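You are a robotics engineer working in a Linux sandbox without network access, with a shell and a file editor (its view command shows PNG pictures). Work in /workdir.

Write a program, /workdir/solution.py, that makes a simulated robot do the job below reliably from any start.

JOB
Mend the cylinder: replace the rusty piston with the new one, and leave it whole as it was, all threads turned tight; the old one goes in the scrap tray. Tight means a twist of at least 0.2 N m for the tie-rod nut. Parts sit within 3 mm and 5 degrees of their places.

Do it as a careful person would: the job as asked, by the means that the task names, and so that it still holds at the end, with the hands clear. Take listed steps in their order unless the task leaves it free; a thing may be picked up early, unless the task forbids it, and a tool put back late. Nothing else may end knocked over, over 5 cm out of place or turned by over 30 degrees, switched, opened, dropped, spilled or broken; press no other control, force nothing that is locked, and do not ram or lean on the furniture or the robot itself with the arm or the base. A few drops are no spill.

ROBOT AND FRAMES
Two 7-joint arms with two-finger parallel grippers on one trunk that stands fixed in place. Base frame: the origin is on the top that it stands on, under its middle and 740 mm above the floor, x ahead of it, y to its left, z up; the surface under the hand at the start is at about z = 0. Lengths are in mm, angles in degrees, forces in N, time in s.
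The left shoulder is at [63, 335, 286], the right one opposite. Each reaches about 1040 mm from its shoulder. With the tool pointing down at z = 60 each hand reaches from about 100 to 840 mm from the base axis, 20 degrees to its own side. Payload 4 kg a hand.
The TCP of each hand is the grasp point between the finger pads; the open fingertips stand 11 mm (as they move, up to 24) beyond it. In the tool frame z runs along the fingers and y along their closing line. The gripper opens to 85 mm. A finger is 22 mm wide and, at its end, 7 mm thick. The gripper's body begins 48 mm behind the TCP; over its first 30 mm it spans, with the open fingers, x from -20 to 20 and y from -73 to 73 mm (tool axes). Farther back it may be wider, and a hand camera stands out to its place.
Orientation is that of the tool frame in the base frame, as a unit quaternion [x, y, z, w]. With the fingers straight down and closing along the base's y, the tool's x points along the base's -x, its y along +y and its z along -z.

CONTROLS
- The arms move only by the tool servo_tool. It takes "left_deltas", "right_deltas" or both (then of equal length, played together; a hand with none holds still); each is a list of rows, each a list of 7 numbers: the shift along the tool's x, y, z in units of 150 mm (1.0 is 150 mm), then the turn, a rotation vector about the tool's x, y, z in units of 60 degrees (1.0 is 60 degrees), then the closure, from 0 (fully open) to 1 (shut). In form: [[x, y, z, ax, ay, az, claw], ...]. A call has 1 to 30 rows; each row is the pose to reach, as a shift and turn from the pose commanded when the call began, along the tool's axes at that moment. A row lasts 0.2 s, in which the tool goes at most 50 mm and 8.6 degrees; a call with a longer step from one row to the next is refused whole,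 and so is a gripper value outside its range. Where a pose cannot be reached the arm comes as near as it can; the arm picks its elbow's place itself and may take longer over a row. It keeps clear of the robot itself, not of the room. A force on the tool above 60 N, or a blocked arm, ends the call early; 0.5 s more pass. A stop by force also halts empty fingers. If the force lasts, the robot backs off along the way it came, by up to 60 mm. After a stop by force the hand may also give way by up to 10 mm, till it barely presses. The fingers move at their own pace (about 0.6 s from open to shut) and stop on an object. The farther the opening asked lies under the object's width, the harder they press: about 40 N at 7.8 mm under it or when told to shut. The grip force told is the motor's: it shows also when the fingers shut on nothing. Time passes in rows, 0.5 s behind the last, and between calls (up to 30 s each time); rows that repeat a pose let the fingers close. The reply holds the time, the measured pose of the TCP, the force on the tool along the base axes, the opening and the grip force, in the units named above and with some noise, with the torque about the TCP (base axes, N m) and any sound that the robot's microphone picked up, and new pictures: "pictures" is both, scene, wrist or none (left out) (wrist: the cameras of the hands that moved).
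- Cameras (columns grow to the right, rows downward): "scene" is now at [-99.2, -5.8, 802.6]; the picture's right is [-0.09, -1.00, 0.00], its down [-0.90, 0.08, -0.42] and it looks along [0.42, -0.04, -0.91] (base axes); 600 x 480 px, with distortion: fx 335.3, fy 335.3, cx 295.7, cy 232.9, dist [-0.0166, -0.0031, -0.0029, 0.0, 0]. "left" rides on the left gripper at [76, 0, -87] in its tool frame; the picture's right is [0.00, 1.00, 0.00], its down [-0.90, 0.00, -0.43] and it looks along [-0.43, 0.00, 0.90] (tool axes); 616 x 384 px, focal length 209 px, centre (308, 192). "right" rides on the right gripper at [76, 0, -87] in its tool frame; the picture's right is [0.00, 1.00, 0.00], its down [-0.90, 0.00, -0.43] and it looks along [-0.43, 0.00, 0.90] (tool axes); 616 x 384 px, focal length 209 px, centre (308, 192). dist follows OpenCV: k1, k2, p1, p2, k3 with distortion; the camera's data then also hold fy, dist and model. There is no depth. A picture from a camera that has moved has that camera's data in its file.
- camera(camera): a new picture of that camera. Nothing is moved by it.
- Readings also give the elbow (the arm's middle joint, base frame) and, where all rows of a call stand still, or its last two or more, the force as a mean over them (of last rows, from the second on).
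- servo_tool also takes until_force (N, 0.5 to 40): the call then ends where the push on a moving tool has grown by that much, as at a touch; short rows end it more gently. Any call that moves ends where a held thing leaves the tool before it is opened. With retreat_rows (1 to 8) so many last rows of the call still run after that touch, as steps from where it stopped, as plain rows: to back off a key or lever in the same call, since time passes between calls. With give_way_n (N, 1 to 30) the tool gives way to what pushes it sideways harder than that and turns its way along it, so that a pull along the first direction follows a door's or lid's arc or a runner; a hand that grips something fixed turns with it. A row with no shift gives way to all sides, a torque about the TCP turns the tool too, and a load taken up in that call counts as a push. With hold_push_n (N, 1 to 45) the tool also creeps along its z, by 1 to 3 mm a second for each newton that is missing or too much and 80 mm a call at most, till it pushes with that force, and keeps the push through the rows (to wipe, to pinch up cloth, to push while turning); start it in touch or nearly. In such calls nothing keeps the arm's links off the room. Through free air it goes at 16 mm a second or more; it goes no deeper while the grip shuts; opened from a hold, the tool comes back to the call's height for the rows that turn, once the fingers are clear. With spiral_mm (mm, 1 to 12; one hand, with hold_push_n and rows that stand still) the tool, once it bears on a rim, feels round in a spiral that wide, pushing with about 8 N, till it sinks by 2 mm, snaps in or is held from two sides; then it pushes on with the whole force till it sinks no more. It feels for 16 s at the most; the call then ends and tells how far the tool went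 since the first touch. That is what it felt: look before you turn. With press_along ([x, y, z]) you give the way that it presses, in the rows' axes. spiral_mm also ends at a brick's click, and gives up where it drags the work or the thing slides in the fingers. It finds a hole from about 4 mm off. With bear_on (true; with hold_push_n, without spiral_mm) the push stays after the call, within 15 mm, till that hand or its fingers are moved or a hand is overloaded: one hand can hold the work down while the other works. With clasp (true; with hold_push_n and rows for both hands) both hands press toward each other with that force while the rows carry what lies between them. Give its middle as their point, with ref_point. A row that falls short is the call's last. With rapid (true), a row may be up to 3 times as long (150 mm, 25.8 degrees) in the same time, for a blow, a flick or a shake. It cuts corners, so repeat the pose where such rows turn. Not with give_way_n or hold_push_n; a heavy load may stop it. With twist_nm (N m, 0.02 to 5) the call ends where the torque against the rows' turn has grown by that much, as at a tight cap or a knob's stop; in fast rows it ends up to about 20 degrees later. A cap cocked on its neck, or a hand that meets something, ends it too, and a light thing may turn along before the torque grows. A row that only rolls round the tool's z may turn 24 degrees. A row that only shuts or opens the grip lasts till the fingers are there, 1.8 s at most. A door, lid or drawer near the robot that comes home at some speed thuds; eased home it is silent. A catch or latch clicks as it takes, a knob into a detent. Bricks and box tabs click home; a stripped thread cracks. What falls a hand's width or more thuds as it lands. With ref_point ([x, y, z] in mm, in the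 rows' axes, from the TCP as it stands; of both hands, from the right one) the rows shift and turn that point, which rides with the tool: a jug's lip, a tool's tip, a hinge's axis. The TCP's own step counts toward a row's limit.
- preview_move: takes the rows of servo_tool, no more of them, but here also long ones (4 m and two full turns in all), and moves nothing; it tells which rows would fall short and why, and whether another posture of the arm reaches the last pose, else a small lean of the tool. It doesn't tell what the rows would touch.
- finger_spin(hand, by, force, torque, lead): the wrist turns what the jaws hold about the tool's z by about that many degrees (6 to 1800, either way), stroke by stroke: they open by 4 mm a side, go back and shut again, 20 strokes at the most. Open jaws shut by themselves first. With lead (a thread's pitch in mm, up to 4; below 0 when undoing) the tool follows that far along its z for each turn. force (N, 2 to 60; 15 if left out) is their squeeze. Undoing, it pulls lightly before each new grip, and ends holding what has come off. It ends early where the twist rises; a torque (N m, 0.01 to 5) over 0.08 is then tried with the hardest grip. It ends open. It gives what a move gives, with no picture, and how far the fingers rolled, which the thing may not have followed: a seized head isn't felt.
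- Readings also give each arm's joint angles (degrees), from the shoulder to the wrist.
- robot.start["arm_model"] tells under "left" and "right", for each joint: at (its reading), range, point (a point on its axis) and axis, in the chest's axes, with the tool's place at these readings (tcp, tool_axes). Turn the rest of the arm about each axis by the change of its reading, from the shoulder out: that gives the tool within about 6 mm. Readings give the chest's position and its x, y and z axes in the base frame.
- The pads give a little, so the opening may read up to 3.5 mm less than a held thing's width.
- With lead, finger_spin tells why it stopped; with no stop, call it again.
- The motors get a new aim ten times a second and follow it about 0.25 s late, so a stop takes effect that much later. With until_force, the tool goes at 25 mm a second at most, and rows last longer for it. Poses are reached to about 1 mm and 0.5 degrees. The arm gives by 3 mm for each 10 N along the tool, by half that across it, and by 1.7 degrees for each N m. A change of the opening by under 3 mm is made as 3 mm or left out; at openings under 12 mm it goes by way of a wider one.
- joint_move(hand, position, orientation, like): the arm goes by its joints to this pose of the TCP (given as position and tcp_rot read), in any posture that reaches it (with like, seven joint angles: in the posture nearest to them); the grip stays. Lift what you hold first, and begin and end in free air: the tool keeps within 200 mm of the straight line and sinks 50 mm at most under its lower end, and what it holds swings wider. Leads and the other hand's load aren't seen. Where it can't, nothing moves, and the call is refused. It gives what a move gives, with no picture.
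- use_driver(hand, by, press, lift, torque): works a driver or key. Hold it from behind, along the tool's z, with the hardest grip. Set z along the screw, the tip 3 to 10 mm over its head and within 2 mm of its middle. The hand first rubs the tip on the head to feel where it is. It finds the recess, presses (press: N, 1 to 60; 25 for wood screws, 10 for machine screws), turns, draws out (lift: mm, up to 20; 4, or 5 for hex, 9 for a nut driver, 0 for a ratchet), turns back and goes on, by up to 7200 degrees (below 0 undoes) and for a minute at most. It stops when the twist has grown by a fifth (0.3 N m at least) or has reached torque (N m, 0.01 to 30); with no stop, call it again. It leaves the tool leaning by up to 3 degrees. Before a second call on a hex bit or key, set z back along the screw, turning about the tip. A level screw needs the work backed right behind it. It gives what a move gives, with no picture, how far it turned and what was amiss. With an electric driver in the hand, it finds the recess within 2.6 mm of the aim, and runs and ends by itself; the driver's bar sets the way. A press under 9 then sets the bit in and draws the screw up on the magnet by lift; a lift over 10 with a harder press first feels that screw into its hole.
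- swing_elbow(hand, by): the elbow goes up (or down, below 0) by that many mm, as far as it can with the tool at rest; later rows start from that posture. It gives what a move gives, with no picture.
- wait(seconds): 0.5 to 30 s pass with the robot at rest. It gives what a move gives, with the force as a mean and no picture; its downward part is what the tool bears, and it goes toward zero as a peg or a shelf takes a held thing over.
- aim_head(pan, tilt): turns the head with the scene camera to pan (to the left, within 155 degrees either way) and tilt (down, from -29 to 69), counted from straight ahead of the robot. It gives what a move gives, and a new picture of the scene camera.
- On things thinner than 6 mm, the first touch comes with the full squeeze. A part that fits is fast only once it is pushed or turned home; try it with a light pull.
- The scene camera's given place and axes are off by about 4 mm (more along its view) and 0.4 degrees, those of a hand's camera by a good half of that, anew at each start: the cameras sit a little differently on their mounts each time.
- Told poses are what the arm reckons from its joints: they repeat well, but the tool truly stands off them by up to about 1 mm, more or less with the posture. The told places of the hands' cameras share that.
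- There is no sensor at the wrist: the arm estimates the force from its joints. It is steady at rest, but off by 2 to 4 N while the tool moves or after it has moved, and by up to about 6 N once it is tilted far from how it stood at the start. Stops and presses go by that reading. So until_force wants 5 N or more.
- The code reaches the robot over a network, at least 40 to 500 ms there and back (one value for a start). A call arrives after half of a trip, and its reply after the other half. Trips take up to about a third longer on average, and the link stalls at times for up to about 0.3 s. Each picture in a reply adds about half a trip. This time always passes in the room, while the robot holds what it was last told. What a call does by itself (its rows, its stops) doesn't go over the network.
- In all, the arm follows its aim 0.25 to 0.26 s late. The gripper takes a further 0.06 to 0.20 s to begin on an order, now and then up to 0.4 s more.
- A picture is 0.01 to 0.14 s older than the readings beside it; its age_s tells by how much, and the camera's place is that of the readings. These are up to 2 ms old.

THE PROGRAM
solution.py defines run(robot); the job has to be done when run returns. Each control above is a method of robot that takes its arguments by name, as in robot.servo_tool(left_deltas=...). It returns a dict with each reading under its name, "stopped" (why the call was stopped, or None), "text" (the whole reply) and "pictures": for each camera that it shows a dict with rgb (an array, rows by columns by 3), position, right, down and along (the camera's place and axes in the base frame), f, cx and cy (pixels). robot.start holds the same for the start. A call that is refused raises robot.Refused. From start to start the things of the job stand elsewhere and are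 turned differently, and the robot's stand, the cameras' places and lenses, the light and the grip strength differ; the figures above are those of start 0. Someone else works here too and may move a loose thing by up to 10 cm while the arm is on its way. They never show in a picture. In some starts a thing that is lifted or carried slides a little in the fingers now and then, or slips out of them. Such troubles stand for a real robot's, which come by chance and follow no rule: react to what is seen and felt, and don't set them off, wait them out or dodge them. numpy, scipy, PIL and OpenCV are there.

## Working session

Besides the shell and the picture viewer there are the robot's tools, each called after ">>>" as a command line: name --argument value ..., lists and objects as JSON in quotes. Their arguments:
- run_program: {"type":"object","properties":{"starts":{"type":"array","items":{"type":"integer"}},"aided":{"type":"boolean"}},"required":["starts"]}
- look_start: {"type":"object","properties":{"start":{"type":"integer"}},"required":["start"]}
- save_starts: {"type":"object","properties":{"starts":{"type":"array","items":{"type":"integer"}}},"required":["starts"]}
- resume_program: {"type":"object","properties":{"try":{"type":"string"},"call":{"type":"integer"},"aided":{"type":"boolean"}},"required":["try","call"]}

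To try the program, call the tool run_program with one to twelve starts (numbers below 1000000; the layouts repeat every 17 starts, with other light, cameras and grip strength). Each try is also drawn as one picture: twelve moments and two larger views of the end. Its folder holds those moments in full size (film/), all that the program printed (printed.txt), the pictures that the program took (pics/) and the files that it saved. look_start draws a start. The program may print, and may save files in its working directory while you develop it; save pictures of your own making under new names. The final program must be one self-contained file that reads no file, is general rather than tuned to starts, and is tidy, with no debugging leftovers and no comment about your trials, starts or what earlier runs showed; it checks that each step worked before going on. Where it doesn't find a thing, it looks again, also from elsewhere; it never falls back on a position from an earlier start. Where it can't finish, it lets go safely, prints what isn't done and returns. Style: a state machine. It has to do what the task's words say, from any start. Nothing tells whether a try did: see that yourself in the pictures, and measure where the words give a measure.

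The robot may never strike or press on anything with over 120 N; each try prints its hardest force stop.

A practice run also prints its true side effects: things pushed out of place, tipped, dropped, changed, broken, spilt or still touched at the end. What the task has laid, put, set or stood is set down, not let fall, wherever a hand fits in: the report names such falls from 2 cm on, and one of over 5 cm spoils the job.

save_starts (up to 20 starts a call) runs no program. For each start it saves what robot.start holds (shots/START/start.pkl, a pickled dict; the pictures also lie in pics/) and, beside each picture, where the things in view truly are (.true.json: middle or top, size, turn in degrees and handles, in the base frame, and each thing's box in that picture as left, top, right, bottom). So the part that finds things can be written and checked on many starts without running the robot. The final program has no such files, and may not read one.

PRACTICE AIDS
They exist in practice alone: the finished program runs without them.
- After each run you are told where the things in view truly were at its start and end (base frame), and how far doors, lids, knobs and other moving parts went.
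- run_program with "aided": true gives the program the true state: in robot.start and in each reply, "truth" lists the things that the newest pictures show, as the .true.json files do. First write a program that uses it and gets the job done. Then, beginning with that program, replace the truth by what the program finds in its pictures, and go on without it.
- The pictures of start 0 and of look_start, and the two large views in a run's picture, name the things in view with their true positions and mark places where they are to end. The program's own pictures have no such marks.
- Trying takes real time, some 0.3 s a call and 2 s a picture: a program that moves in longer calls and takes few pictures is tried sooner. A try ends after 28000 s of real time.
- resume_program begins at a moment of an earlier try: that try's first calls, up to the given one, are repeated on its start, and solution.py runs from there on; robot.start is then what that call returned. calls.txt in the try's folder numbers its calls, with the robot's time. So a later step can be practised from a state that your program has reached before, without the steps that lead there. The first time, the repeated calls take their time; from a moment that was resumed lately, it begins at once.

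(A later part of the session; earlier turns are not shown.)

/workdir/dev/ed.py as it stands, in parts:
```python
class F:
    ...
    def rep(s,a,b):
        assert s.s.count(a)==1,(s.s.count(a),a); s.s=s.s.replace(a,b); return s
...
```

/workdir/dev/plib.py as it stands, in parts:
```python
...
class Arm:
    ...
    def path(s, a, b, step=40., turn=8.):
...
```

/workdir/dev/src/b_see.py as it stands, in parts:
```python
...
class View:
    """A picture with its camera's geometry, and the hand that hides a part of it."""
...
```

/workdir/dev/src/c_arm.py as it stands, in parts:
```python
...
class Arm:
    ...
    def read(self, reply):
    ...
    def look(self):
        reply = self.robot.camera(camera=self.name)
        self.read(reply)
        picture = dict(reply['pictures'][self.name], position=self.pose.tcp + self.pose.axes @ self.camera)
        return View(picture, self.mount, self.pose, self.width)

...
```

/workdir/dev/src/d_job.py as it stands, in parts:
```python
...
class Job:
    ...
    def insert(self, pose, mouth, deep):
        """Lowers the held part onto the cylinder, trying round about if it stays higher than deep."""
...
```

```bash
cd /workdir; sed -n 1,420p dev/src/d_job.py
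```

```text
# ---------------------------------------------------------------- the bench and the parts

class Place(Enum):
    CYLINDER = auto()
    BENCH = auto()
    TRAY = auto()
    HAND = auto()
    LOST = auto()


@dataclass(eq=False)
class Part:
    name: str
    kind: Kind
    place: Place
    xy: np.ndarray              # where it is, or was last
    foot: float
    port: float = 0.            # the bearing of the head's port
    spot: np.ndarray = None     # the room kept for it on the bench
    regrasps: int = 0


@dataclass(eq=False)
class Nut(Part):
    rod: np.ndarray = None
    tilt: float = 0.            # of the hand that turns it, between the headings low and high
    low: float = None
    high: float = None
    undone: float = 0.          # how far it is turned off its seat
    tightened: int = 0          # how often it has been found tight since it went back on

    def grasp(self, heading, undone):
        rise = np.clip(undone, 0, THREAD + 100) / 360 * PITCH
        return Pose(at(self.rod, NUT.seat + NUT.grip + rise), heading, self.tilt)


class Bench:
    """What a picture shows of the bench: where it is bare, and where things of unknown height stand."""

    def __init__(self, view, near, columns):
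        self.plan, bare = bare_bench(view, near)
        known = bare | ndimage.binary_dilation(yellowness(self.plan.rgb), iterations=6)
        eye = view.origin
        for xy, radius, top in columns:
            for z in np.linspace(0, top, 5):
                known |= span(self.plan.xy, eye[:2] + (xy - eye[:2]) * eye[2] / (eye[2] - z)) < radius + 20
        self.room_map = self.plan.pitch * ndimage.distance_transform_edt(bare)
        self.gap_map = self.plan.pitch * (ndimage.distance_transform_edt(known)
                                          - ndimage.distance_transform_edt(~known))

    def lookup(self, image, xy):
        cells = (xy[:, :2] - self.plan.xy[0, 0]) / self.plan.pitch
        return ndimage.map_coordinates(image, cells.T, order=0, mode='nearest')

    def room(self, xy):
        """The distances from points to the edge of the bare bench."""
        return self.lookup(self.room_map, xy)

    def gap(self, points):
        """The distances from points to the unknown things, taken as high as they are deep, and more."""
        out = self.lookup(self.gap_map, points)
        return np.hypot(out.clip(0), (points[:, 2] - (100 - out).clip(100, 270)).clip(0))


def patch(centre, half, pitch):
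    steps = np.arange(-half, half + 1, pitch)
    return np.asarray(centre)[:2] + np.stack(np.meshgrid(steps, steps), -1).reshape(-1, 2)


# ---------------------------------------------------------------- the job

class State(Enum):
    SURVEY = auto()
    MEASURE = auto()
    REMOVE_NUT = auto()
    REMOVE_HEAD = auto()
    SCRAP_PISTON = auto()
    FIT_PISTON = auto()
    FIT_HEAD = auto()
    FIT_NUT = auto()
    INSPECT = auto()
    SEARCH = auto()
    DONE = auto()


class Job:
    def __init__(self, robot):
        self.robot = robot
        self.arms = [Arm(robot, name) for name in ('left', 'right')]
        self.arm = self.main = None         # the arm that is at work, and the one that does the fitting
        self.centre = self.turn = self.port = self.tray = self.bench = self.scene = None
        self.nuts, self.head, self.old, self.new = [], None, None, None
        self.guesses, self.held, self.askew = [], None, 0.
        self.inspected, self.failures = False, 0

    @property
    def parts(self):
        return [part for part in (*self.nuts, self.head, self.old, self.new) if part]

    # ------------------------------------------------------------ planning

    def columns(self, skip=None):
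        """The known things, as upright columns of (place, radius, top)."""
        columns = [(self.centre, 62., 130.), (self.centre, 90., 15.)]
        for part in self.parts:
            if part is not skip and part.place in (Place.BENCH, Place.TRAY):
                columns.append((part.xy, part.kind.radius + 10, part.foot + part.kind.height))
            elif part is not skip and part.spot is not None:
                columns.append((part.spot, part.kind.radius + 10, part.kind.height))
        return columns

    def headroom(self, pose, opening, part):
        """The least gap between the hand and the things round the part that it handles."""
        centres, radii = pose.hand_balls(opening)
        gaps = [self.bench.gap(centres)]
        for xy, radius, top in self.columns(part):
            if xy is not self.centre or span(xy, pose.point) > 50:
                gaps.append(np.hypot((span(centres, xy) - radius).clip(0), (centres[:, 2] - top).clip(0)))
        return float((np.min(gaps, 0) - radii).min())

    def reachable(self, poses, part):
        """Those of the poses to which the arm can bring its hand down, the handiest first."""
        arm, opening = self.arm, part.kind.width + 20

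        def cost(pose):
            return (2 * abs(pose.tilt) + .15 * abs(arm.roll_of(pose))
                    + 3 * max(0., 20 - self.headroom(pose, opening, part)))

        for pose in sorted((p for p in poses if arm.reaches(p) and abs(arm.roll_of(p)) <= 185), key=cost):
            if arm.can(arm.way(pose, CARRY + part.kind.grip), opening):
                yield pose

    def poses_at(self, xy, z, tilts=TILTS):
        return [self.arm.rolled(at(xy, z), roll, tilt) for tilt in tilts for roll in ROLLS]

    def grasps(self, part):
        z = part.foot + part.kind.grip
        if part.kind is HEAD:
            return [Pose(at(part.xy, z), part.port + 90 * k, tilt) for tilt in TILTS for k in range(-6, 7)]
        return self.poses_at(part.xy, z)

    def plan(self, part, puts, picks=None):
        """A grasp of the part, and a pose among those that puts gives for that grasp."""
        for pick in self.reachable(picks or self.grasps(part), part):
            for put in puts(pick):
                return pick, put
        raise OutOfReach(f'the {part.name} is out of reach')

    def bench_puts(self, part, tilt):
        """Poses that put a part on the bare bench, as near to the cylinder as there is room."""
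        kind, xy = part.kind, patch(self.centre, 420, 12)
        room = np.min([self.bench.room(xy), [-depth_inside(self.tray, p) for p in xy],
                       *[span(xy, arm.base) - 110 for arm in self.arms],
                       *[span(xy, c) - radius for c, radius, _ in self.columns(part)]], 0) - kind.radius
        out = span(xy, self.main.base)
        cost = span(xy, self.centre) + 6 * (35 - room).clip(0) + 2 * (abs(out - 420) - 140).clip(0)
        if part.spot is not None:
            cost -= 100 * (span(xy, part.spot) < 1)
        cost[(room < 10) | ~within_reach(xy)] = np.inf
        while np.isfinite(cost.min()):
            spot = xy[cost.argmin()]
            poses = [pose for pose in self.poses_at(spot, kind.grip, [tilt])[:5]
                     if self.headroom(pose, kind.width + 20, part) > 15]
            cost[span(xy, spot) < (30 if poses else 1)] = np.inf
            yield from self.reachable(poses, part)

    def tray_puts(self, tilt):
        """Poses that stand the old piston in the tray, as near to its middle as the arm gets."""
        xy = patch(self.tray.mean(0), 100, 10)
        inside = np.array([depth_inside(self.tray, p) for p in xy]) > PISTON.radius + 25
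        cost = np.where(inside, span(xy, self.tray.mean(0)), np.inf)
        while np.isfinite(cost.min()):
            spot = xy[cost.argmin()]
            cost[span(xy, spot) < 20] = np.inf
            yield from self.reachable(self.poses_at(spot, TRAY_FLOOR + PISTON.grip, [tilt])[:5], self.old)

    def plan_strokes(self, nut):
        """Finds the most upright hand and the widest swing of the wrist with which a nut can be turned."""
        arm, point = self.arm, at(nut.rod, NUT.seat + NUT.grip)
        swings = [(tilt, middle - half, middle + half) for tilt in TILTS for half in (110, 80, 50)
                  for middle in (0, -35, 35, -70, 70, -105, 105, -135, 135) if abs(middle) + half <= 185]
        for tilt, low, high in sorted(swings, key=lambda s: abs(s[0]) - (s[2] - s[1]) / 8):
            poses = [arm.rolled(point, roll, tilt) for roll in np.linspace(low - 5, high + 5, 5)]
            if all(map(arm.reaches, poses)) and arm.can(arm.way(poses[0], TRAVEL) + poses[1:], NUT.width + 9):
                nut.tilt, nut.low, nut.high = tilt, arm.azimuth(point) + low, arm.azimuth(point) + high
                return
        raise Hindered('a nut is out of reach')

    # ------------------------------------------------------------ looking

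    def use(self, arm):
        if self.arm not in (arm, None):
            self.arm.park()
        self.arm = arm

    def look_from(self, xy, z, rolls=ROLLS):
        """A picture from above a place, or None if the hand can't get there."""
        arm = self.arm
        for pose in [arm.rolled(at(xy, z), roll, tilt) for tilt in TILTS for roll in rolls]:
            way = arm.way(pose, TRAVEL)
            if arm.reaches(pose) and arm.can(way, 50):
                arm.move(*way, opening=50)
                return arm.look()
        return None

    def sight(self, part, view, near, foot, reach):
        """The part's place and its port's bearing, if it shows upright on this level near a place."""
        if part.kind is HEAD:
            return sight_head(view, near, foot, reach)
        if part.kind is PISTON:
            found = sight_pistons(view, near, foot, reach, rusty=part is self.old)
        else:
            others = [nut.xy for nut in self.nuts if nut is not part and nut.place is not Place.LOST]
            found = [xy for xy in sight_nuts(view, near, foot, reach) if all(span(xy, o) > 15 for o in others)]
        return (min(found, key=lambda xy: span(xy, near)), 0.) if found else None

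    def follow(self, part):
        """Looks at a part that should be under the hand. Gives how far from there it is."""
        seen = self.sight(part, self.arm.look(), part.xy, part.foot, 110)
        if seen is None:
            part.place = Place.LOST
            raise Hindered(f'the {part.name} is not where it was')
        moved = span(seen[0], part.xy) + abs(wrap(seen[1] - part.port))
        part.xy, part.port = seen[0], part.port + wrap(seen[1] - part.port)
        return moved

    # ------------------------------------------------------------ handling

    def lower_round(self, part, pose, opening):
        """Brings the open fingers down round a part."""
        arm = self.arm
        over = pose.on_level(part.foot + part.kind.height + 25)
        if span(arm.pose.point, pose.point) > 20 or abs(arm.pose.heading - pose.heading) > 20:
            arm.move(*arm.way(over, TRAVEL), opening=opening)
        arm.settle(over)
        if arm.feel(pose.z, 5, 9):
            raise Hindered(f'the fingers met something on the way to the {part.name}')

    def close_on(self, part):
        arm = self.arm
        arm.grip(part.kind.width - 10)
        if not -4.5 < arm.width - part.kind.width < 3:
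            raise Hindered(f'the fingers missed the {part.name}')

    def take(self, part):
        self.arm.load, self.held, part.place = self.arm.width, part, Place.HAND

    def lift(self, part, free):
        """Draws the gripped part up gently until its foot is free, and then to the level for carrying."""
        arm, kind = self.arm, part.kind
        self.take(part)
        if arm.feel(free + kind.grip, 5, 20):
            raise Hindered(f'the {part.name} is stuck')
        arm.slide(CARRY + kind.grip)

    def fetch(self, part, puts, picks=None):
        """Picks a loose part up, following it if it is moved. Gives the pose at which to put it."""
        arm, kind = self.arm, part.kind
        top, opening = part.foot + kind.height, kind.width + 20
        for _ in range(6):
            pick, put = self.plan(part, puts, picks and picks())
            askew = pick.heading - part.port
            arm.move(*arm.way(pick.on_level(top + 90), TRAVEL), opening=opening)
            if self.follow(part) > 12:
                continue
            arm.move(Pose(at(part.xy, top + 30), part.port + askew, pick.tilt))
            if self.follow(part) > 3:
                continue
            self.lower_round(part, Pose(at(part.xy, pick.z), part.port + askew, pick.tilt), opening)
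            self.close_on(part)
            self.lift(part, part.foot + 15)
            return put
        raise Hindered(f'the {part.name} does not keep still')

    def carry_to(self, pose):
        self.arm.move(pose.on_level(CARRY + self.held.kind.grip))

    def bring_over(self, pose):
        """Carries the held part over its place and checks how it sits. Gives the pose that suits that."""
        part = self.held
        self.carry_to(pose)
        offsets = sight_hold(self.arm.look(), part.kind)
        note('hold', offsets)
        if offsets is not None and abs(offsets).max() < 2:
            askew = np.degrees((offsets[0, 0] - offsets[-1, 0]) / ROD_SPACING)
            return Pose(pose.point - at(offsets[:, 0].mean() / 2 * unit(pose.heading), 0), pose.heading - askew, pose.tilt)
        part.regrasps += 1
        if part.regrasps % 3:
            raise Hindered(f'the {part.name} has slid in the fingers')
        return pose

    def let_go(self, place, foot):
        arm, part = self.arm, self.held
        arm.grip(part.kind.width + 10)
        self.held, part.place, part.xy, part.foot = None, place, arm.pose.point[:2], foot
        arm.slide(foot + part.kind.height + 25)

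    def put_down(self, pose, place=Place.BENCH):
        """Stands the held part on the bench or in the tray."""
        arm, part = self.arm, self.held
        self.carry_to(pose)
        arm.slide(pose.z + 45)
        if arm.feel(pose.z + 14, 5, 9) or not arm.feel(pose.z - 12):
            raise Hindered(f'the {part.name} did not come to stand')
        if part.kind is HEAD:
            part.port = arm.pose.heading - self.askew
        self.let_go(place, pose.z - part.kind.grip)

    def insert(self, pose, mouth, deep):
        """Lowers the held part onto the cylinder, trying round about if it stays higher than deep."""
        arm = self.arm
        for shift in [(0, 0), (1.2, 0), (-1.2, 0), (0, 1.2), (0, -1.2), (2.4, 0), (-2.4, 0)]:
            over = Pose(at(pose.point[:2] + turned(shift, pose.heading), mouth + 5), pose.heading, pose.tilt)
            arm.slide(over.z)
            arm.settle(over, .45)
            touched = arm.feel(pose.z - 6)
            if touched and arm.pose.z > deep:
                touched = arm.feel(pose.z - 6, 1, 10)
            if touched and arm.pose.z < deep:
                return
            mouth = max(mouth, arm.pose.z) if arm.pose.z < mouth + 3 else arm.pose.z
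        raise Hindered(f'the {self.held.name} does not go on')

    # ------------------------------------------------------------ turning nuts

    def roll_to(self, nut, heading, undone, opening):
        """The steps that roll the hand about a nut's axis."""
        start = nut.grasp(self.arm.aim.heading, nut.undone)
        poses = [start] + line(start, nut.grasp(heading, undone), turn=7.5 if nut.tilt else 13.)
        return [(pose, opening) for pose in poses]

    def regrip(self, nut, heading):
        arm = self.arm
        if abs(arm.aim.heading - heading) > 2:
            steps = self.roll_to(nut, heading, nut.undone, NUT.width + 9)
            arm.play([(steps[0][0], arm.opening)] + steps + steps[-1:])
        self.close_on(nut)

    def wind(self, nut, heading, **options):
        """Turns the gripped nut with the hand to a heading. Gives whether it met a twist."""
        arm, start = self.arm, self.arm.aim.heading
        stopped = arm.play(self.roll_to(nut, heading, nut.undone + heading - start, arm.opening), **options)
        nut.undone += arm.aim.heading - start
        return stopped

    def caught(self):
        """Whether the thread holds the gripped nut against a light pull."""
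        return self.arm.feel(self.arm.aim.z + 8, 1.5)

    def tighten(self, nut):
        """Turns a nut on as hard as the pads can. Gives whether it then withstands a fresh grip."""
        self.regrip(nut, nut.high)
        self.wind(nut, nut.high - 75, twist_nm=3 * TIGHT)
        self.regrip(nut, nut.high)
        return self.wind(nut, nut.high - 35, twist_nm=TIGHT)

    # ------------------------------------------------------------ the states

    def survey(self):
        """Clears the view and finds the cylinder, the tray and the new piston roughly."""
        for arm in sorted(self.arms, key=lambda a: -a.side * a.pose.point[1]):
            arm.park()
        self.arm = None
        pan, tilt = [(0, 69), (0, 55), (40, 65), (-40, 65)][self.failures % 4]
        self.scene = View(self.robot.aim_head(pan=pan, tilt=tilt)['pictures']['scene'])
        views = [self.scene] + [arm.look() for arm in self.arms]
        self.guesses = [xy for view in views for xy in cylinder_guesses(view)]
        self.tray = next((tray for tray in map(tray_outline, views) if tray is not None), None)
        pistons = piston_guesses(views)
        if not self.guesses or not pistons or self.tray is None:
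            raise Hindered('the cylinder, the new piston and the tray are not all in sight')
        self.new = Part('new piston', PISTON, Place.BENCH, pistons[0], 0.)

    def measure(self):
        """Looks at the cylinder from several sides, to place it exactly and to true the hand's camera."""
        guess = self.guesses.pop(0)

        def strain(arm):
            def tilt(xy, z):
                return next((abs(t) for t in TILTS if arm.reaches(arm.rolled(at(xy, z), 0, t))), 60)
            return (3 * max(tilt(xy, NUT.seat + NUT.grip) for xy in guess + 50 * unit(np.arange(0, 360, 45)))
                    + tilt(self.tray.mean(0), PISTON.grip) + tilt(self.new.xy, PISTON.grip)
                    + abs(span(guess, arm.base) - 420) / 30)

        self.use(min(self.arms, key=strain))
        arm = self.arm
        view = self.look_from(guess, 320)
        seen = view and sight_tie_nuts(view, guess)
        if not seen:
            raise Hindered('the cylinder is not there')
        arm.straighten()
        views = [self.look_from(seen[0], 240)]
        for roll in (-120, -40, 40, 120):
            pose = arm.rolled(at(seen[0], TRAVEL), roll)
            if arm.can([pose], 50):
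                arm.move(pose)
                views.append(arm.look())
        mount, centre, turn, misfit = calibrate(views, *seen)
        port = port_bearing([view.remounted(mount) for view in views], centre, turn, HEAD.seat)
        note('calibrated', mount, centre, turn, misfit, port)
        if misfit > .6 or port is None:
            raise Hindered('the cylinder does not look as it should')
        arm.mount, self.main, self.centre, self.turn, self.port = mount, arm, centre, turn, port
        self.nuts = [Nut('nut', NUT, Place.CYLINDER, xy, NUT.seat, rod=xy) for xy in corners(centre, turn)]
        self.head = Part('head', HEAD, Place.CYLINDER, centre, HEAD.seat, port)
        self.old = Part('rusty piston', PISTON, Place.CYLINDER, centre, PISTON.seat)
        self.bench = Bench(self.scene, centre, self.columns())
        arm.move(arm.rolled(at(centre, TRAVEL + 20)))

    def remove_nut(self):
        self.use(self.main)
        arm, nut = self.arm, next(nut for nut in self.nuts if nut.place is Place.CYLINDER)
        if self.head.spot is None:
            self.head.spot = self.plan(self.head, lambda pick: self.bench_puts(self.head, pick.tilt))[1].point[:2]
        if nut.low is None:
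            self.plan_strokes(nut)
        put = next(self.bench_puts(nut, nut.tilt), None)
        if put is None:
            raise Hindered('there is no room for a nut')
```

```bash
cd /workdir; sed -n 420,600p dev/src/d_job.py; cat dev/src/z_dev.py; cat dev/build.sh dev/sm.sh dev/lg.sh dev/exp.sh dev/ed.py dev/offline.py
```

```text
            raise Hindered('there is no room for a nut')
        self.lower_round(nut, nut.grasp(nut.low, nut.undone), NUT.width + 9)
        while True:
            self.regrip(nut, nut.low)
            self.wind(nut, nut.high)
            if nut.undone > THREAD - 300 and not self.caught():
                break
            if nut.undone > THREAD + 1500:
                nut.undone = THREAD / 2
                raise Hindered('a nut does not come off')
        nut.undone = THREAD
        self.lift(nut, ROD_TOP + 12)
        self.put_down(put)

    def remove_head(self):
        self.use(self.main)
        pick, put = self.plan(self.head, lambda grasp: self.bench_puts(self.head, grasp.tilt))
        self.lower_round(self.head, pick, HEAD.width + 13)
        self.close_on(self.head)
        self.askew = pick.heading - self.head.port
        self.lift(self.head, PISTON.seat + PISTON.height + 4)
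        self.put_down(put)

    def scrap_piston(self):
        arm, old = self.arm, self.old
        if old.place is Place.CYLINDER:
            pick, put = self.plan(old, lambda grasp: self.tray_puts(grasp.tilt))
            self.lower_round(old, pick, PISTON.width + 20)
            self.close_on(old)
            self.lift(old, ROD_TOP + 4)
        else:
            put = self.fetch(old, lambda grasp: self.tray_puts(grasp.tilt))
        for _ in range(4):
            self.carry_to(put)
            tray = tray_outline(arm.look())
            if tray is None:
                raise Hindered('the tray is not where it was')
            note('tray depth', depth_inside(tray, put.point))
            self.tray = tray
            if depth_inside(tray, put.point) > PISTON.radius + 15:
                return self.put_down(put, Place.TRAY)
            put = next(self.tray_puts(put.tilt), put)
        raise Hindered('the piston can not be brought over the tray')

    def fit_piston(self):
        new = self.new
        seated = PISTON.seat + PISTON.grip
        try:
            self.use(self.main)
            put = self.fetch(new, lambda grasp: self.reachable(self.poses_at(self.centre, seated, [grasp.tilt]), new))
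        except OutOfReach:
            self.use(next(arm for arm in self.arms if arm is not self.main))
            return self.put_down(self.fetch(new, lambda grasp: self.bench_puts(new, grasp.tilt)))
        self.insert(self.bring_over(put), ROD_TOP + PISTON.grip, seated + 8)
        self.let_go(Place.CYLINDER, PISTON.seat)

    def fit_head(self):
        self.use(self.main)
        head, seated = self.head, HEAD.seat + HEAD.grip

        def puts(grasp):
            self.askew = grasp.heading - head.port
            return self.reachable([Pose(at(self.centre, seated), self.port + self.askew + 360 * k, grasp.tilt)
                                   for k in range(-2, 3)], head)

        put = self.bring_over(self.fetch(head, puts))
        self.insert(put, PISTON.seat + PISTON.height + HEAD.grip, seated + 5)
        self.let_go(Place.CYLINDER, HEAD.seat)
        head.port, head.spot = self.port, None

    def fit_nut(self):
        self.use(self.main)
        arm, nut = self.arm, min(self.nuts, key=lambda nut: nut.tightened)
        start = nut.grasp(nut.high, nut.undone)
        if nut.place is Place.CYLINDER:
            self.lower_round(nut, start, NUT.width + 9)
            self.close_on(nut)
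        else:
            self.fetch(nut, lambda grasp: [start], lambda: self.poses_at(nut.xy, nut.foot + NUT.grip, [nut.tilt]))
            self.insert(self.bring_over(start), ROD_TOP + NUT.grip, ROD_TOP + NUT.grip + 3)
        if nut.undone >= THREAD:
            self.take(nut)
            nut.undone = THREAD - 300
            self.wind(nut, nut.low)
            nut.undone += 300
            if not self.caught():
                nut.undone = THREAD
                raise Hindered('a nut does not take the thread')
            arm.load, self.held, nut.place, nut.xy, nut.foot = None, None, Place.CYLINDER, nut.rod, NUT.seat
        while True:
            self.regrip(nut, nut.high)
            if self.wind(nut, nut.low, twist_nm=TIGHT) and self.tighten(nut):
                break
            if nut.undone < -1000:
                nut.undone = 0.
                raise Hindered('a nut does not get tight')
        note('tight', nut.undone)
        nut.undone, nut.tightened = 0., nut.tightened + 1
        arm.grip(NUT.width + 9)
        arm.slide(TRAVEL)

    def inspect(self):
        self.use(self.main)
        view = self.look_from(self.centre, TRAVEL + 20)
        note('nuts', [span(xy, corners(self.centre, self.turn)).min() for xy in sight_nuts(view, self.centre, NUT.seat, 60)])
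        view = self.look_from(self.old.xy, 200)
        note('old', self.old.xy, self.sight(self.old, view, self.old.xy, TRAY_FLOOR, 60))
        self.inspected = True

    def search(self):
        """Looks for a part that was dropped or moved, first where it was last and then round about."""
        part = next(part for part in self.parts if part.place is Place.LOST)
        for shift in [(0, 0), *(110 * unit(np.arange(0, 360, 90)))]:
            near = part.xy + shift
            view = self.look_from(near, 220)
            for place, foot in [(Place.CYLINDER, part.kind.seat + 8 * (part.kind is NUT)), (Place.BENCH, 0.)]:
                seen = view and self.sight(part, view, near, foot, 110)
                if seen and (place is Place.BENCH or span(seen[0], getattr(part, 'rod', self.centre)) < 4):
                    part.place, part.foot, (part.xy, part.port) = place, foot, seen
                    return
        raise Hindered(f'the {part.name} is not to be found')

    # ------------------------------------------------------------ the machine

    def next_state(self):
        if self.main is None:
            return State.MEASURE if self.guesses and self.new else State.SURVEY
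        if any(part.place is Place.LOST for part in self.parts):
            return State.SEARCH
        if self.new.place is not Place.CYLINDER:
            if any(nut.place is Place.CYLINDER for nut in self.nuts):
                return State.REMOVE_NUT
            if self.head.place is Place.CYLINDER:
                return State.REMOVE_HEAD
        if self.old.place is not Place.TRAY:
            return State.SCRAP_PISTON
        if self.new.place is not Place.CYLINDER:
            return State.FIT_PISTON
        if self.head.place is not Place.CYLINDER:
            return State.FIT_HEAD
        if any(nut.tightened < 2 for nut in self.nuts):
            return State.FIT_NUT
        return State.DONE if self.inspected else State.INSPECT

    def recover(self):
        """Leaves the hand empty and clear of the work."""
        arm, part = self.arm, self.held
        if arm is None:
            return
        if part and arm.load:
            arm.slide(max(arm.aim.z, CARRY + part.kind.grip))
            self.put_down(next(self.bench_puts(part, round(arm.aim.tilt))))
        elif part:
            self.held, part.place, part.xy = None, Place.LOST, arm.pose.point[:2]
        arm.grip(max(arm.width + 9, arm.opening))
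        arm.slide(max(arm.aim.z, TRAVEL))

    def run(self):
        state, troubled = State.SURVEY, False
        while state is not State.DONE and self.failures < 10:
            note('STATE', state.name)
            try:
                if troubled:
                    self.recover()
                else:
                    getattr(self, state.name.lower())()
                troubled = False
            except (Hindered, Dropped, self.robot.Refused) as trouble:
                print(f'{state.name}: {trouble}')
                self.failures, troubled = self.failures + 1, True
            state = self.next_state()
        if self.arm:
            self.arm.park()
        print('The cylinder is mended.' if state is State.DONE else f'Not done: {state.name}')


def run(robot):
    Job(robot).run()


# ---------------------------------------------------------------- development only
import json as _json, traceback as _tb
np.set_printoptions(precision=2, suppress=True, linewidth=250)
_log = open('log.txt', 'w', buffering=1)
_print = print


def note(*a):
    _print('#', *[round(float(x), 2) if isinstance(x, float) else str(x).replace('\n', '') for x in a], file=_log)


def print(*a):
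    note('PRINT', *a)
    _print(*a)


class _Proxy:
    def __init__(s, robot):
        s.r, s.start, s.Refused, s.n, s.hand, s.truth = robot, robot.start, robot.Refused, 0, 'left', open('truth.jsonl', 'w', buffering=1)

    def __getattr__(s, name):
        def call(**kw):
            s.n += 1
            s.hand = kw.get('hand') or next((k[:-7] for k in kw if k.endswith('_deltas')), s.hand)
            if kw.get('camera') in ('left', 'right'): s.hand = kw['camera']
            rows = kw.get(s.hand + '_deltas')
            args = ' '.join(f'{k}={v}' for k, v in kw.items() if not k.endswith('_deltas') and k not in ('position', 'orientation', 'like', 'hand'))
            if rows: args += f' n={len(rows)} o={85 * (1 - rows[-1][6]):.0f}'
            try:
                r = getattr(s.r, name)(**kw)
            except s.Refused as e:
                _print(s.n, name, args, 'REFUSED', e, file=_log); raise
            h = s.hand
            extra = ' | '.join(l for l in r['text'].split('\n') if not l.startswith(('time_s', 'left_', 'right_', 'chest', 'head pan', h + ' joints allow', 'stopped')))
            if name == 'preview_move':
                _print(s.n, 'preview', h[0], args, ('SHORT ' + extra[:150]) if 'would fall short' in r['text'] else 'ok', file=_log)
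            elif name == 'camera' or h + '_position' not in r:
                _print(s.n, name, args, file=_log)
            else:
                A = Rotation.from_quat(r[h + '_tcp_rot']).as_matrix()
                p = np.array(r[h + '_position']) + PINCH * A[:, 2]
                e = Rotation.from_matrix(A @ FLIP).as_euler('ZXY', degrees=True)
                _print(s.n, f"t{r['time_s']}", name[:5], h[0], args, 'p %.1f %.1f %.1f h%.1f t%.1f c%.1f' % (*p, e[0], -e[2], e[1]), 'F', *r[h + '_ft_force'], 'Mz', r[h + '_moment'][2],
                       'w', r[h + '_grip_width'], r[h + '_grip_force'], 'q', *[int(q) for q in r[h + '_joint angles']], (r['stopped'] or '')[:40], extra[:200], file=_log)
            if r.get('pictures'):
                T = [t for t in r.get('truth', []) if any(k in t['name'] for k in ('nut', 'head', 'piston', 'tray'))]
                _print(_json.dumps(dict(n=s.n, cam=list(r['pictures']), truth=T)), file=s.truth)
                if T: _print('  T', '; '.join('%s %s y%s t%s' % (t['name'].replace('tie-rod ', '').replace('cylinder ', '').replace(' piston', ''), ','.join('%g' % x for x in t.get('centre', t.get('top'))), t.get('yaw'), t.get('tilt')) for t in T), file=_log)
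            return r
        return call


_run, _look = run, Arm.look


def _logged_look(self):
    view = _look(self)
    _print(_json.dumps(dict(n=self.robot.n, pose=self.pose.values.tolist(), width=self.width, mount=list(self.mount), position=list(view.picture['position']))), file=self.robot.truth)
    return view


Arm.look = _logged_look


def run(robot):
    try:
        _run(_Proxy(robot))
    except Exception:
        note(_tb.format_exc().replace('\n', ' || '))
        _print(_tb.format_exc()[-600:])
#!/bin/bash
# build.sh dev | final
cd /workdir/dev/src
if [ "$1" = final ]; then
  cat a_head.py b_see.py c_arm.py d_job.py | grep -vE '^\s*note\(' > /workdir/solution.py
else
  cat a_head.py b_see.py c_arm.py d_job.py z_dev.py > /workdir/solution.py
fi
python3 -m py_compile /workdir/solution.py && python3 -m pyflakes /workdir/solution.py 2>/dev/null; wc -l /workdir/solution.py; rm -rf /workdir/__pycache__
#!/bin/bash
# sm.sh batch : the notes of each run
for r in /workdir/runs/$1_*; do echo "== $(basename $r) L$(( ${r##*start} % 17 ))"; grep '^#' $r/log.txt | sed -E 's/^# //; s/STATE (REMOVE_|FIT_)?//; s/calibrated \[[^]]*\] \[[^]]*\] [^ ]* /cal /; s/PRINT [A-Z_]*:/!!/; s/(\.[0-9])[0-9]+/\1/g; s/np.float64//g; s/  */ /g; s/\[ /[/g; s/\[\[/[/; s/\]\]/]/; s/SURVEY|MEASURE//' | tr '\n' ' ' | cut -c1-${W:-900}; echo; done
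#!/bin/bash
# lg.sh run from to [q] : log lines of calls from..to
awk -v a=$2 -v b=$3 '/^[0-9]/{n=$1} n>=a&&n<=b' $1/log.txt | sed -E 's/servo ([lr]) /\1/; s/stopped in row ([0-9]+) \((left|right) hand\): the (torque|force).*/STOP\1 \3/; s/until_force/uf/; s/twist_nm/tw/; s/; scrap tray.*//; s/ t0;/;/g; s/\.0\b//g; s/camera camera=/cam /' | if [ -z "$4" ]; then sed -E 's/ q( -?[0-9]+){7}//'; else cat; fi | cut -c1-${W:-230}
#!/bin/bash
# exp.sh file : solution = library + dev tail + experiment(robot) from file
cd /workdir/dev/src; cat a_head.py b_see.py c_arm.py d_job.py z_dev.py > /workdir/solution.py
cat >> /workdir/solution.py <<'F'

def _run(robot):
    if 'arm_model' not in robot.start:
        robot.start = dict(robot.start, arm_model={'left': {'point': [[60., 330.]]}, 'right': {'point': [[60., -330.]]}})
    experiment(robot)
F
cat $1 >> /workdir/solution.py; python3 -m py_compile /workdir/solution.py; rm -rf /workdir/__pycache__
class F:
    def __init__(s,name): s.p='/workdir/dev/src/'+name; s.s=open(s.p).read()
    def rep(s,a,b):
        assert s.s.count(a)==1,(s.s.count(a),a); s.s=s.s.replace(a,b); return s
    def between(s,a,b,new):
        assert s.s.count(a)==1,(s.s.count(a),a)
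        i=s.s.index(a); j=s.s.index(b,i+len(a)) if b else len(s.s); s.s=s.s[:i]+new+s.s[j:]; return s
    def __enter__(s): return s
    def __exit__(s,e,*a):
        if e is None: open(s.p,'w').write(s.s)
import sys, pickle, time; sys.path.insert(0,'/workdir/dev')
from data import *
src=''.join(open('/workdir/dev/src/'+f).read() for f in ('a_head.py','b_see.py','c_arm.py','d_job.py'))
import types
S=types.ModuleType('S'); sys.modules['S']=S; S.note=lambda *a:None; exec(compile(src,'sol','exec'),S.__dict__)
np.set_printoptions(precision=2, suppress=True, linewidth=200)
import cv2
def views(run):
    """call number -> (View, truth, file)"""
    f=[p for p in pics(run) if not os.path.basename(p).startswith('000')]
    L=[json.loads(l) for l in open(run+'/truth.jsonl')]
    cams=[l for l in L if 'cam' in l]; poses={l['n']:l for l in L if 'pose' in l}
    assert len(f)==len(cams),(len(f),len(cams))
    out={}
    for p,c in zip(f,cams):
        out[c['n']]=(p,c['truth'],poses.get(c['n']))
    return out
def view(entry):
    p,T,q=entry
    if q is None: return S.View(load(p))
    v=np.array(q['pose']); d=load(p); d['position']=q.get('position',d['position']); return S.View(d,np.array(q['mount']),S.Pose(v[:3],*v[3:]),q['width'])
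def tr(entry,name): return [t for t in entry[1] if name in t['name']]
```

```bash
cd /workdir; cat dev/src/b_see.py
```

```text
# ---------------------------------------------------------------- pictures

def contrast(a, b):
    return (a - b) / (a + b + 8)


def redness(rgb):
    r, g, b = np.moveaxis(rgb, -1, 0)
    return (contrast(r, g) > .2) & (contrast(r, g) > 1.5 * contrast(g, b))


def yellowness(rgb):
    r, g, b = np.moveaxis(rgb, -1, 0)
    return (contrast(g, b) > .31) & (abs(contrast(r, g) - .06) < .055)


def balanced(rgb):
    """The picture with its colour cast taken out: its greyish parts become grey."""
    logs = np.log(cv2.blur(rgb, (5, 5))[::4, ::4].reshape(-1, 3) + 1)
    tints = logs - logs.mean(1, keepdims=True)
    lit = (logs.mean(1) > np.log(70)) & (logs.max(1) < np.log(240))
    cast = np.zeros(3, np.float32)
    for tolerance in (.4, .2, .12):
        greyish = lit & (np.ptp(tints - cast, axis=1) < tolerance)
        if greyish.sum() > 200:
            cast = np.median(tints[greyish], 0)
    return rgb * np.exp(-cast)


class View:
    """A picture with its camera's geometry, and the hand that hides a part of it."""

    def __init__(self, picture, mount=(0.,) * 6, pose=None, opening=0.):
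        self.picture, self.pose, self.opening = picture, pose, opening
        self.rgb = balanced(np.asarray(picture['rgb'], np.float32))
        self.focal = np.array([picture['f'], picture.get('fy', picture['f'])], float)
        self.middle = np.array([picture['cx'], picture['cy']], float) - .5
        self.dist = picture['dist'] if 'dist' in picture else [0.] * 5
        self.remounted(mount)

    def remounted(self, mount):
        """Shifts and turns the camera from its told place, in its own axes."""
        axes = np.array([self.picture[key] for key in ('right', 'down', 'along')], float).T
        self.origin = np.array(self.picture['position'], float) + axes @ mount[:3]
        self.axes = axes @ Rotation.from_rotvec(mount[3:], degrees=True).as_matrix()
        return self

    def project(self, points):
        c = (np.asarray(points, float) - self.origin) @ self.axes
        depth = np.maximum(c[..., 2], 1e-3)
        x, y = np.clip(c[..., 0] / depth, -2, 2), np.clip(c[..., 1] / depth, -2, 2)
        k1, k2, p1, p2, k3 = self.dist
        rr = x * x + y * y
        gain = 1 + rr * (k1 + rr * (k2 + rr * k3))
        return np.stack([x * gain + 2 * p1 * x * y + p2 * (rr + 2 * x * x),
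                         y * gain + p1 * (rr + 2 * y * y) + 2 * p2 * x * y], -1) * self.focal + self.middle

    def pixel_size(self, point):
        return max(float((np.asarray(point) - self.origin) @ self.axes[:, 2]), 50.) / self.focal[0]

    def sample(self, points):
        """The colours at a two-dimensional array of points, and which of them can be seen."""
        uv = self.project(points).astype(np.float32)
        inside = ((uv > 0) & (uv < np.array(self.rgb.shape[1::-1]) - 1)).all(-1)
        colours = cv2.remap(self.rgb, uv[..., 0], uv[..., 1], cv2.INTER_CUBIC, borderMode=cv2.BORDER_REPLICATE)
        return np.maximum(colours, 1.), inside & ~self.behind_fingers(points)

    def behind_fingers(self, points):
        if self.pose is None:
            return np.zeros(points.shape[:-1], bool)
        tcp, axes = self.pose.tcp, self.pose.axes
        eye, ends = (self.origin - tcp) @ axes, (points - tcp) @ axes
        share = (eye[0] - 11) / np.maximum(eye[0] - ends[..., 0], 1e-3)
        _, y, z = np.moveaxis(eye + share[..., None] * (ends - eye), -1, 0)
        return (share < 1) & (z < 26) & ((abs(y) > self.opening / 2) | (z < -35))


class Plan:
    """A picture redrawn as seen from above on the level z."""

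    def __init__(self, view, centre, z, half, pitch=None):
        self.pitch = pitch or .8 * view.pixel_size(at(centre, z))
        self.xy = np.stack(self.grid(half), -1) + np.asarray(centre)[:2]
        self.rgb, self.seen = view.sample(at(self.xy, z))
        self.grey = self.rgb.mean(-1)
        smooth = cv2.GaussianBlur(np.log(self.rgb + 12), (0, 0), .7)
        self.slopes = np.gradient(smooth, axis=0), np.gradient(smooth, axis=1)

    def grid(self, half):
        count = int(half / self.pitch) + 2
        steps = np.arange(-count, count + 1) * self.pitch
        return np.meshgrid(steps, steps, indexing='ij')

    def mean(self, image, outer, inner=-1.):
        """The mean of an image over a disc or an annulus round each point."""
        r = np.hypot(*self.grid(outer))
        kernel = ((r <= outer) & (r > inner)).astype(np.float32)
        return cv2.filter2D(image.astype(np.float32), -1, kernel / kernel.sum())

    def plain(self):
        gx, gy = self.slopes
        return self.seen & (np.hypot(gx.mean(-1), gy.mean(-1)) < .035)

    def circle(self, radius):
        """How much of a circle's edge, from -1 to 1, lies round each point."""
        gx, gy = self.slopes
        xx, yy, xy = (gx * gx).mean(-1), (gy * gy).mean(-1), (gx * gy).mean(-1)
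        weight = self.seen / (xx + yy + .025 ** 2)
        x, y = self.grid(radius)
        ring = np.exp(-((np.hypot(x, y) - radius) / self.pitch) ** 2)
        turn = 2 * np.arctan2(y, x)
        return (cv2.filter2D((xx - yy) * weight, -1, ring * np.cos(turn) / ring.sum())
                + cv2.filter2D(2 * xy * weight, -1, ring * np.sin(turn) / ring.sum()))

    def peaks(self, score, least, apart, most):
        score, found = np.where(self.seen, score, -9.), []
        while len(found) < most and score.max() >= least:
            best = np.unravel_index(score.argmax(), score.shape)
            found.append((float(score[best]), self.xy[best]))
            score[span(self.xy, self.xy[best]) < apart] = -9.
        return found

    def best_square(self, score):
        """The place and turn at which the tie rods' pattern scores best, by its weaker two corners."""
        best = (-1., None, None)
        for turn in np.arange(0, 90, 1.5):
            shifted = [ndimage.shift(score, -c / self.pitch, order=1) for c in corners((0, 0), turn)]
            fit = np.sort(shifted, 0)[:2].mean(0)
            where = np.unravel_index(fit.argmax(), fit.shape)
            if fit[where] > best[0]:
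                best = (float(fit[where]), self.xy[where], float(turn))
        return best


DARK, LIGHT, NOT_RED = np.full(3, 1 / 3), np.full(3, -1 / 3), np.array([1., -1., 0.])


def fit_circle(view, centre, radius, inside=None, reach=1.5):
    """Fits a level circle to the edges near it; inside weighs the colours by how they rise outward.
    Gives the centre, the radius and the share of the circle that was found."""
    centre, size, rays = np.array(centre, float), radius, unit(np.arange(0, 360, 7.5))
    pixel = view.pixel_size(centre)
    for width in (reach + pixel, 1.5 * pixel, 1.2 * pixel):
        radii = size + np.arange(-width - pixel, width + pixel, pixel / 6)
        colours, seen = view.sample(at(centre[:2] + rays[:, None] * radii[:, None], centre[2]))
        slope = 6 * ndimage.gaussian_filter1d(colours, 3, axis=1, order=1)
        slope = np.sqrt((slope ** 2).mean(-1)) if inside is None else slope @ inside
        best = (slope * np.exp(-.5 * ((radii - size) / width) ** 2)).argmax(1)
        best = np.where(abs(np.arange(len(radii)) - best[:, None]) <= 4, slope, -np.inf).argmax(1)
        sharp = seen.all(1) & (slope[np.arange(len(rays)), best] > 3) & (best > 1) & (best < len(radii) - 2)
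        if sharp.sum() < 10:
            return centre, size, 0.
        terms, edges = np.c_[rays, np.ones(len(rays))][sharp], radii[best][sharp] - radius
        step = np.array([0, 0, size - radius])
        for scale in (4, 2, 1, .5, .35, .35):
            weighted = terms.T / (1 + ((terms @ step - edges) / (scale * pixel)) ** 2) ** 2
            step = np.linalg.solve(weighted @ terms + np.diag([.01, .01, .5]), weighted @ edges)
        centre[:2] += step[:2]
        size = radius + step[2]
    return centre, size, float((abs(terms @ step - edges) < .5 * pixel).sum() / len(rays))


# ---------------------------------------------------------------- finding things

def bench_plan(view, z, pitch=3.):
    return Plan(view, (230, 0), z, 600, pitch)


def within_reach(xy):
    return (xy[..., 0] > -60) & (xy[..., 0] < 520) & (abs(xy[..., 1]) < 560)


def cylinder_guesses(view):
    """Red patches of the head's size that do not lie on white paper, the likeliest first."""
    plan = bench_plan(view, HEAD.seat + PLATE_Z)
    red = redness(plan.rgb) & plan.seen
    paper = plan.grey > 1.45 * np.median(plan.grey[within_reach(plan.xy) & plan.plain()])
    score = plan.mean(red, 45) - 2 * plan.mean(red, 110, 70) - plan.mean(paper, 100, 60)
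    return [xy for _, xy in plan.peaks(score * within_reach(plan.xy), .1, 80, 3)]


def piston_guesses(views):
    """Pale discs on a plain ground, the likeliest first."""
    found = []
    for view in views:
        plan = bench_plan(view, DISC_Z, 2.5)
        pale = np.clip(3 * plan.mean(plan.rgb.min(-1), 26) / plan.mean(plan.grey, 62, 44) - 2, 0, 1)
        score = plan.circle(DISC) * pale * np.sqrt(plan.mean(plan.plain(), 62, 44).clip(0))
        found += plan.peaks(score * within_reach(plan.xy), .3, 30, 3)
    return [xy for _, xy in sorted(found, key=lambda f: -f[0])]


def bare_bench(view, near):
    """A plan of the bench and the mask of where nothing stands on it."""
    plan = bench_plan(view, 0)
    known = plan.plain() & (span(plan.xy, near) < 200) & ~yellowness(plan.rgb)
    ratio = np.log(plan.rgb / np.median(plan.rgb[known], 0))
    alike = plan.plain() & (abs(ratio.mean(-1)) < .33) & (np.ptp(ratio, axis=-1) < .2)
    alike = ndimage.binary_opening(ndimage.median_filter(alike, 3), iterations=3)
    labels, _ = ndimage.label(alike)
    return plan, np.isin(labels, labels[alike & known])


def tray_outline(view):
    """The corners of what shows of the yellow tray, or None."""
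    plan = bench_plan(view, TRAY_RIM)
    yellow = ndimage.binary_opening(yellowness(plan.rgb) & plan.seen & within_reach(plan.xy), iterations=2)
    labels, count = ndimage.label(ndimage.binary_dilation(yellow, iterations=3))
    areas = ndimage.sum(yellow, labels, np.arange(1, count + 1)) * plan.pitch ** 2
    if count == 0 or areas.max() < 9000:
        return None
    return cv2.boxPoints(cv2.minAreaRect(plan.xy[yellow & (labels == areas.argmax() + 1)].astype(np.float32)))


def depth_inside(outline, xy):
    return cv2.pointPolygonTest(outline, (float(xy[0]), float(xy[1])), True)


def nut_score(plan):
    pale = plan.rgb.min(-1)
    bore = contrast(plan.mean(pale, 10.5, 6), plan.mean(pale, 3))
    grey = plan.mean(pale, 10.5, 6) > .6 * plan.mean(plan.rgb.max(-1), 10.5, 6)
    return grey * np.clip(3 * bore, 0, 1) * (plan.circle(NUT_BORE) + plan.circle(NUT_RIM)) / 2


def sight_nuts(view, near, foot, reach):
    """The places of the upright nuts whose feet are on this level."""
    plan, found = Plan(view, near, foot + NUT.height, reach + 15), []
    for _, rough in plan.peaks(nut_score(plan), .4, 20, 6):
        bore, _, bore_share = fit_circle(view, at(rough, foot + NUT.height), NUT_BORE, DARK)
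        rim, size, rim_share = fit_circle(view, bore, NUT_RIM)
        if bore_share > .55 and rim_share > .4 and abs(size - NUT_RIM) < .9 and span(rim, bore) < 1.2:
            found.append(bore[:2])
    return found


def sight_pistons(view, near, foot, reach, rusty):
    """The places of the upright pistons of this colour whose feet are on this level."""
    plan, found = Plan(view, near, foot + DISC_Z, reach + 35), []
    for _, rough in plan.peaks(plan.circle(DISC), .4, 8, 4):
        centre, size, share = fit_circle(view, at(rough, foot + DISC_Z), DISC, None if rusty else LIGHT, 2.)
        r, _, b = np.median(plan.rgb[span(plan.xy, centre) < 25], 0)
        if share > .55 and abs(size - DISC) < 1.2 and (contrast(r, b) > .1) == rusty:
            found.append((share, centre[:2]))
    return [xy for _, xy in sorted(found, key=lambda f: -f[0])][:1]


def port_bearing(views, centre, turn, foot):
    """The side of the head on which the blue collar of its port shows, or None."""
    sides, blue = turn + 90. * np.arange(4), np.zeros(4)
    out, across = np.meshgrid(np.arange(45, 61), np.arange(-11, 12))
    for view in views:
        for k, side in enumerate(sides):
            xy = centre[:2] + out[..., None] * unit(side) + across[..., None] * unit(side + 90)
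            colours, seen = view.sample(at(xy, foot + 12))
            blue[k] += np.sort((contrast(colours[..., 2], colours[..., 0]) * seen).ravel())[-12:].mean()
    second, first = np.sort(blue)[-2:] / len(views)
    return float(wrap(sides[blue.argmax()])) if first > .07 and first > 1.6 * second else None


def sight_head(view, near, foot, reach):
    """The place of the head, right way up with its foot on this level, and its port's bearing; or None."""
    z = foot + PLATE_Z
    plan = Plan(view, near, z, reach + 45, 2.)
    for _, rough in plan.peaks(plan.mean(redness(plan.rgb) & plan.seen, 45), .35, 70, 3):
        close = Plan(view, rough, z, 70, 1.)
        red = (close.rgb[..., 0] - close.rgb[..., 1]).clip(0)
        hollow = contrast(close.mean(red, 9, 6), close.mean(red, 3)).clip(0, 1)
        _, centre, turn = close.best_square(hollow * close.circle(HOLE).clip(0))
        fits = [fit_circle(view, at(c, z), HOLE, NOT_RED, 2.) for c in corners(centre, turn)]
        holes, model = np.array([f[0][:2] for f in fits]), corners((0, 0), turn)
        centre = holes.mean(0)
        x, y = (holes - centre).T
        turn += np.degrees((model[:, 0] * y - model[:, 1] * x).sum() / (model ** 2).sum())
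        gland, _, share = fit_circle(view, at(centre, foot + HEAD.height), GLAND)
        port = port_bearing([view], centre, turn, foot)
        if (min(f[2] for f in fits) > .4 and span(holes, corners(centre, turn)).max() < 1.2
                and share > .5 and span(gland, centre) < 1.5 and port is not None):
            return centre, port
    return None


def sight_hold(view, kind):
    """How far the marks on a held part show from where they belong, along and across the hand; or None."""
    marks = {NUT: [((0, 0), NUT.height, NUT_BORE, DARK)],
             PISTON: [((0, 0), DISC_Z, DISC, None)],
             HEAD: [((ROD_SPACING / 2, side * ROD_SPACING / 2), PLATE_Z, HOLE, NOT_RED) for side in (-1, 1)]}
    pose, offsets = view.pose, []
    for mark, height, radius, inside in marks[kind]:
        place = pose.point + at(turned(mark, pose.heading), height - kind.grip)
        centre, size, share = fit_circle(view, place, radius, inside, 3.)
        if share < .22 or abs(size - radius) > 1.5:
            return None
        offsets.append(turned(centre - place, -pose.heading))
    return np.array(offsets)


def sight_tie_nuts(view, near):
    """The cylinder's place and turn by the four nuts on it, or None."""
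    plan = Plan(view, near, NUT.seat + NUT.height, 90)
    score, centre, turn = plan.best_square(nut_score(plan))
    return (centre, turn) if score > .35 else None


def calibrate(views, centre, turn):
    """The hand camera's true mount and the cylinder's place, from the nuts as seen from several sides.
    Gives the mount, the centre, the turn and the misfit in pixels."""
    top, sightings = NUT.seat + NUT.height, []
    for view in views:
        seen = sight_tie_nuts(view, centre)
        if seen is None:
            continue
        for index, rough in enumerate(corners(seen[0], turn + wrap(seen[1] - turn, 90))):
            bore, _, share = fit_circle(view, at(rough, top), NUT_BORE, DARK)
            if share > .5:
                sightings.append((view, index, view.project(bore)))
    if len(sightings) < 12:
        raise Hindered('the nuts are not seen well enough')

    def misfit(x):
        nuts = at(corners(x[6:8], x[8]), top)
        errors = [view.remounted(x[:6]).project(nuts[index]) - pixel for view, index, pixel in sightings]
        return np.r_[np.concatenate(errors) / .15, x[:3] / 2.5, x[3:6] / .25]

    fit = least_squares(misfit, np.r_[np.zeros(6), centre, turn], loss='soft_l1', f_scale=2.)
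    return fit.x[:6], fit.x[6:8], float(fit.x[8]), .15 * float(np.sqrt(np.mean(fit.fun[:-6] ** 2)))
```

```bash
cd /workdir; python3 - <<'E'
import sys; sys.path.insert(0,'dev')
from ed import F
with F('c_arm.py') as f:
    f.rep("""        reply = self.robot.camera(camera=self.name)
        self.read(reply)
        picture = dict(reply['pictures'][self.name], position=self.pose.tcp + self.pose.axes @ self.camera)
        return View(picture, self.mount, self.pose, self.width)""",
"""        picture = self.robot.camera(camera=self.name)['pictures'][self.name]
        return View(dict(picture, position=self.pose.tcp + self.pose.axes @ self.camera),
                    self.mount, self.pose, self.width)""")
E
dev/build.sh dev; nproc; free -g; ls runs | tail -20
```

```text
1295 /workdir/solution.py
2
               total        used        free      shared  buff/cache   available
Mem:               3           0           3           0           0           3
Swap:              0           0           0
014_start47
014_start48
014_start49
014_start50
015_start51
015_start53
015_start54
016_start51
017_start55
017_start56
017_start57
017_start58
017_start59
017_start60
017_start61
017_start62
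017_start63
017_start64
017_start65
017_start66
```

>>> run_program --starts '[55]' --aided true

```text
start 55: the program ran to its end; ended at 1443 s after 585 calls; force stops 0; side effects: none; picture: runs/018_start55/film.png
truly, at the start (base frame, mm): new piston middle [368.0, -108.0, 50.0], turned -109.0 degrees; cylinder head middle [247.0, -111.0, 92.0], turned -90.0 degrees; tie-rod nut middle [223.0, -80.0, 108.0], turned -90.0 degrees; tie-rod nut middle [223.0, -142.0, 108.0], turned -90.0 degrees; tie-rod nut middle [285.0, -80.0, 108.0], turned -90.0 degrees; tie-rod nut middle [285.0, -142.0, 108.0], turned -90.0 degrees; rusty piston middle [254.0, -111.0, 80.0], turned -90.0 degrees; scrap tray top [193.0, 120.0, 4.0], turned -126.0 degrees; black solenoid middle [369.0, -371.0, 16.0], turned -93.0 degrees; cylinder leaflet middle [573.0, -111.0, 133.0], turned -87.0 degrees; scrap tray middle [193.0, 120.0, 15.0], turned -126.0 degrees; green solenoid middle [389.0, -491.0, 16.0], turned -99.0 degrees; stock carton middle [599.0, 206.0, 45.0], turned -91.0 degrees; stock carton middle [599.0, -428.0, 50.0], turned -90.0 degrees
truly, at the end (base frame, mm): new piston middle [254.0, -111.0, 80.0], turned -160.0 degrees; cylinder head middle [247.0, -111.0, 92.0], turned -91.0 degrees; tie-rod nut middle [223.0, -80.0, 108.0], turned -78.0 degrees; tie-rod nut middle [223.0, -142.0, 108.0], turned -83.0 degrees; tie-rod nut middle [285.0, -80.0, 108.0], turned -169.0 degrees; tie-rod nut middle [285.0, -142.0, 108.0], turned 2.0 degrees; rusty piston middle [185.0, 119.0, 54.0], turned -83.0 degrees; scrap tray top [193.0, 120.0, 4.0], turned -126.0 degrees; green solenoid middle [389.0, -491.0, 16.0], turned -99.0 degrees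; black solenoid middle [369.0, -371.0, 16.0], turned -93.0 degrees
The cylinder is mended.
```

```bash
cd /workdir; W=3000 dev/sm.sh 018; cat runs/018_start55/printed.txt | tail; ls runs/018_start55; grep -n "STATE FIT_NUT" runs/018_start55/log.txt
```

```text
== 018_start55 L4
  cal 0.2 -179.7 NUT NUT NUT NUT HEAD SCRAP_PISTON tray depth 72.2 PISTON hold [0.4 -0.1 ] HEAD hold [0.0 -0.0] [0.0 -0.8] NUT hold [-0.2 -0.4] tight -92.4 NUT hold [0.7 -0.3] tight -61.1 NUT hold [-0.2 -0.4] tight -111.0 NUT hold [-0.1 -0.4] tight -62.1 NUT tight -80.2 NUT tight -108.0 NUT tight -111.6 NUT tight -408.2 INSPECT nuts [(0.2), (0.1), (0.1), (0.2)] old [186.0 118.2] (array([186.1, 118.9]), 0.0) PRINT The cylinder is mended. 

The cylinder is mended.
calls.txt
film
film.png
log.txt
pics
printed.txt
solution.py
truth.jsonl
311:# STATE FIT_NUT
372:# STATE FIT_NUT
432:# STATE FIT_NUT
493:# STATE FIT_NUT
566:# STATE FIT_NUT
582:# STATE FIT_NUT
598:# STATE FIT_NUT
613:# STATE FIT_NUT
```

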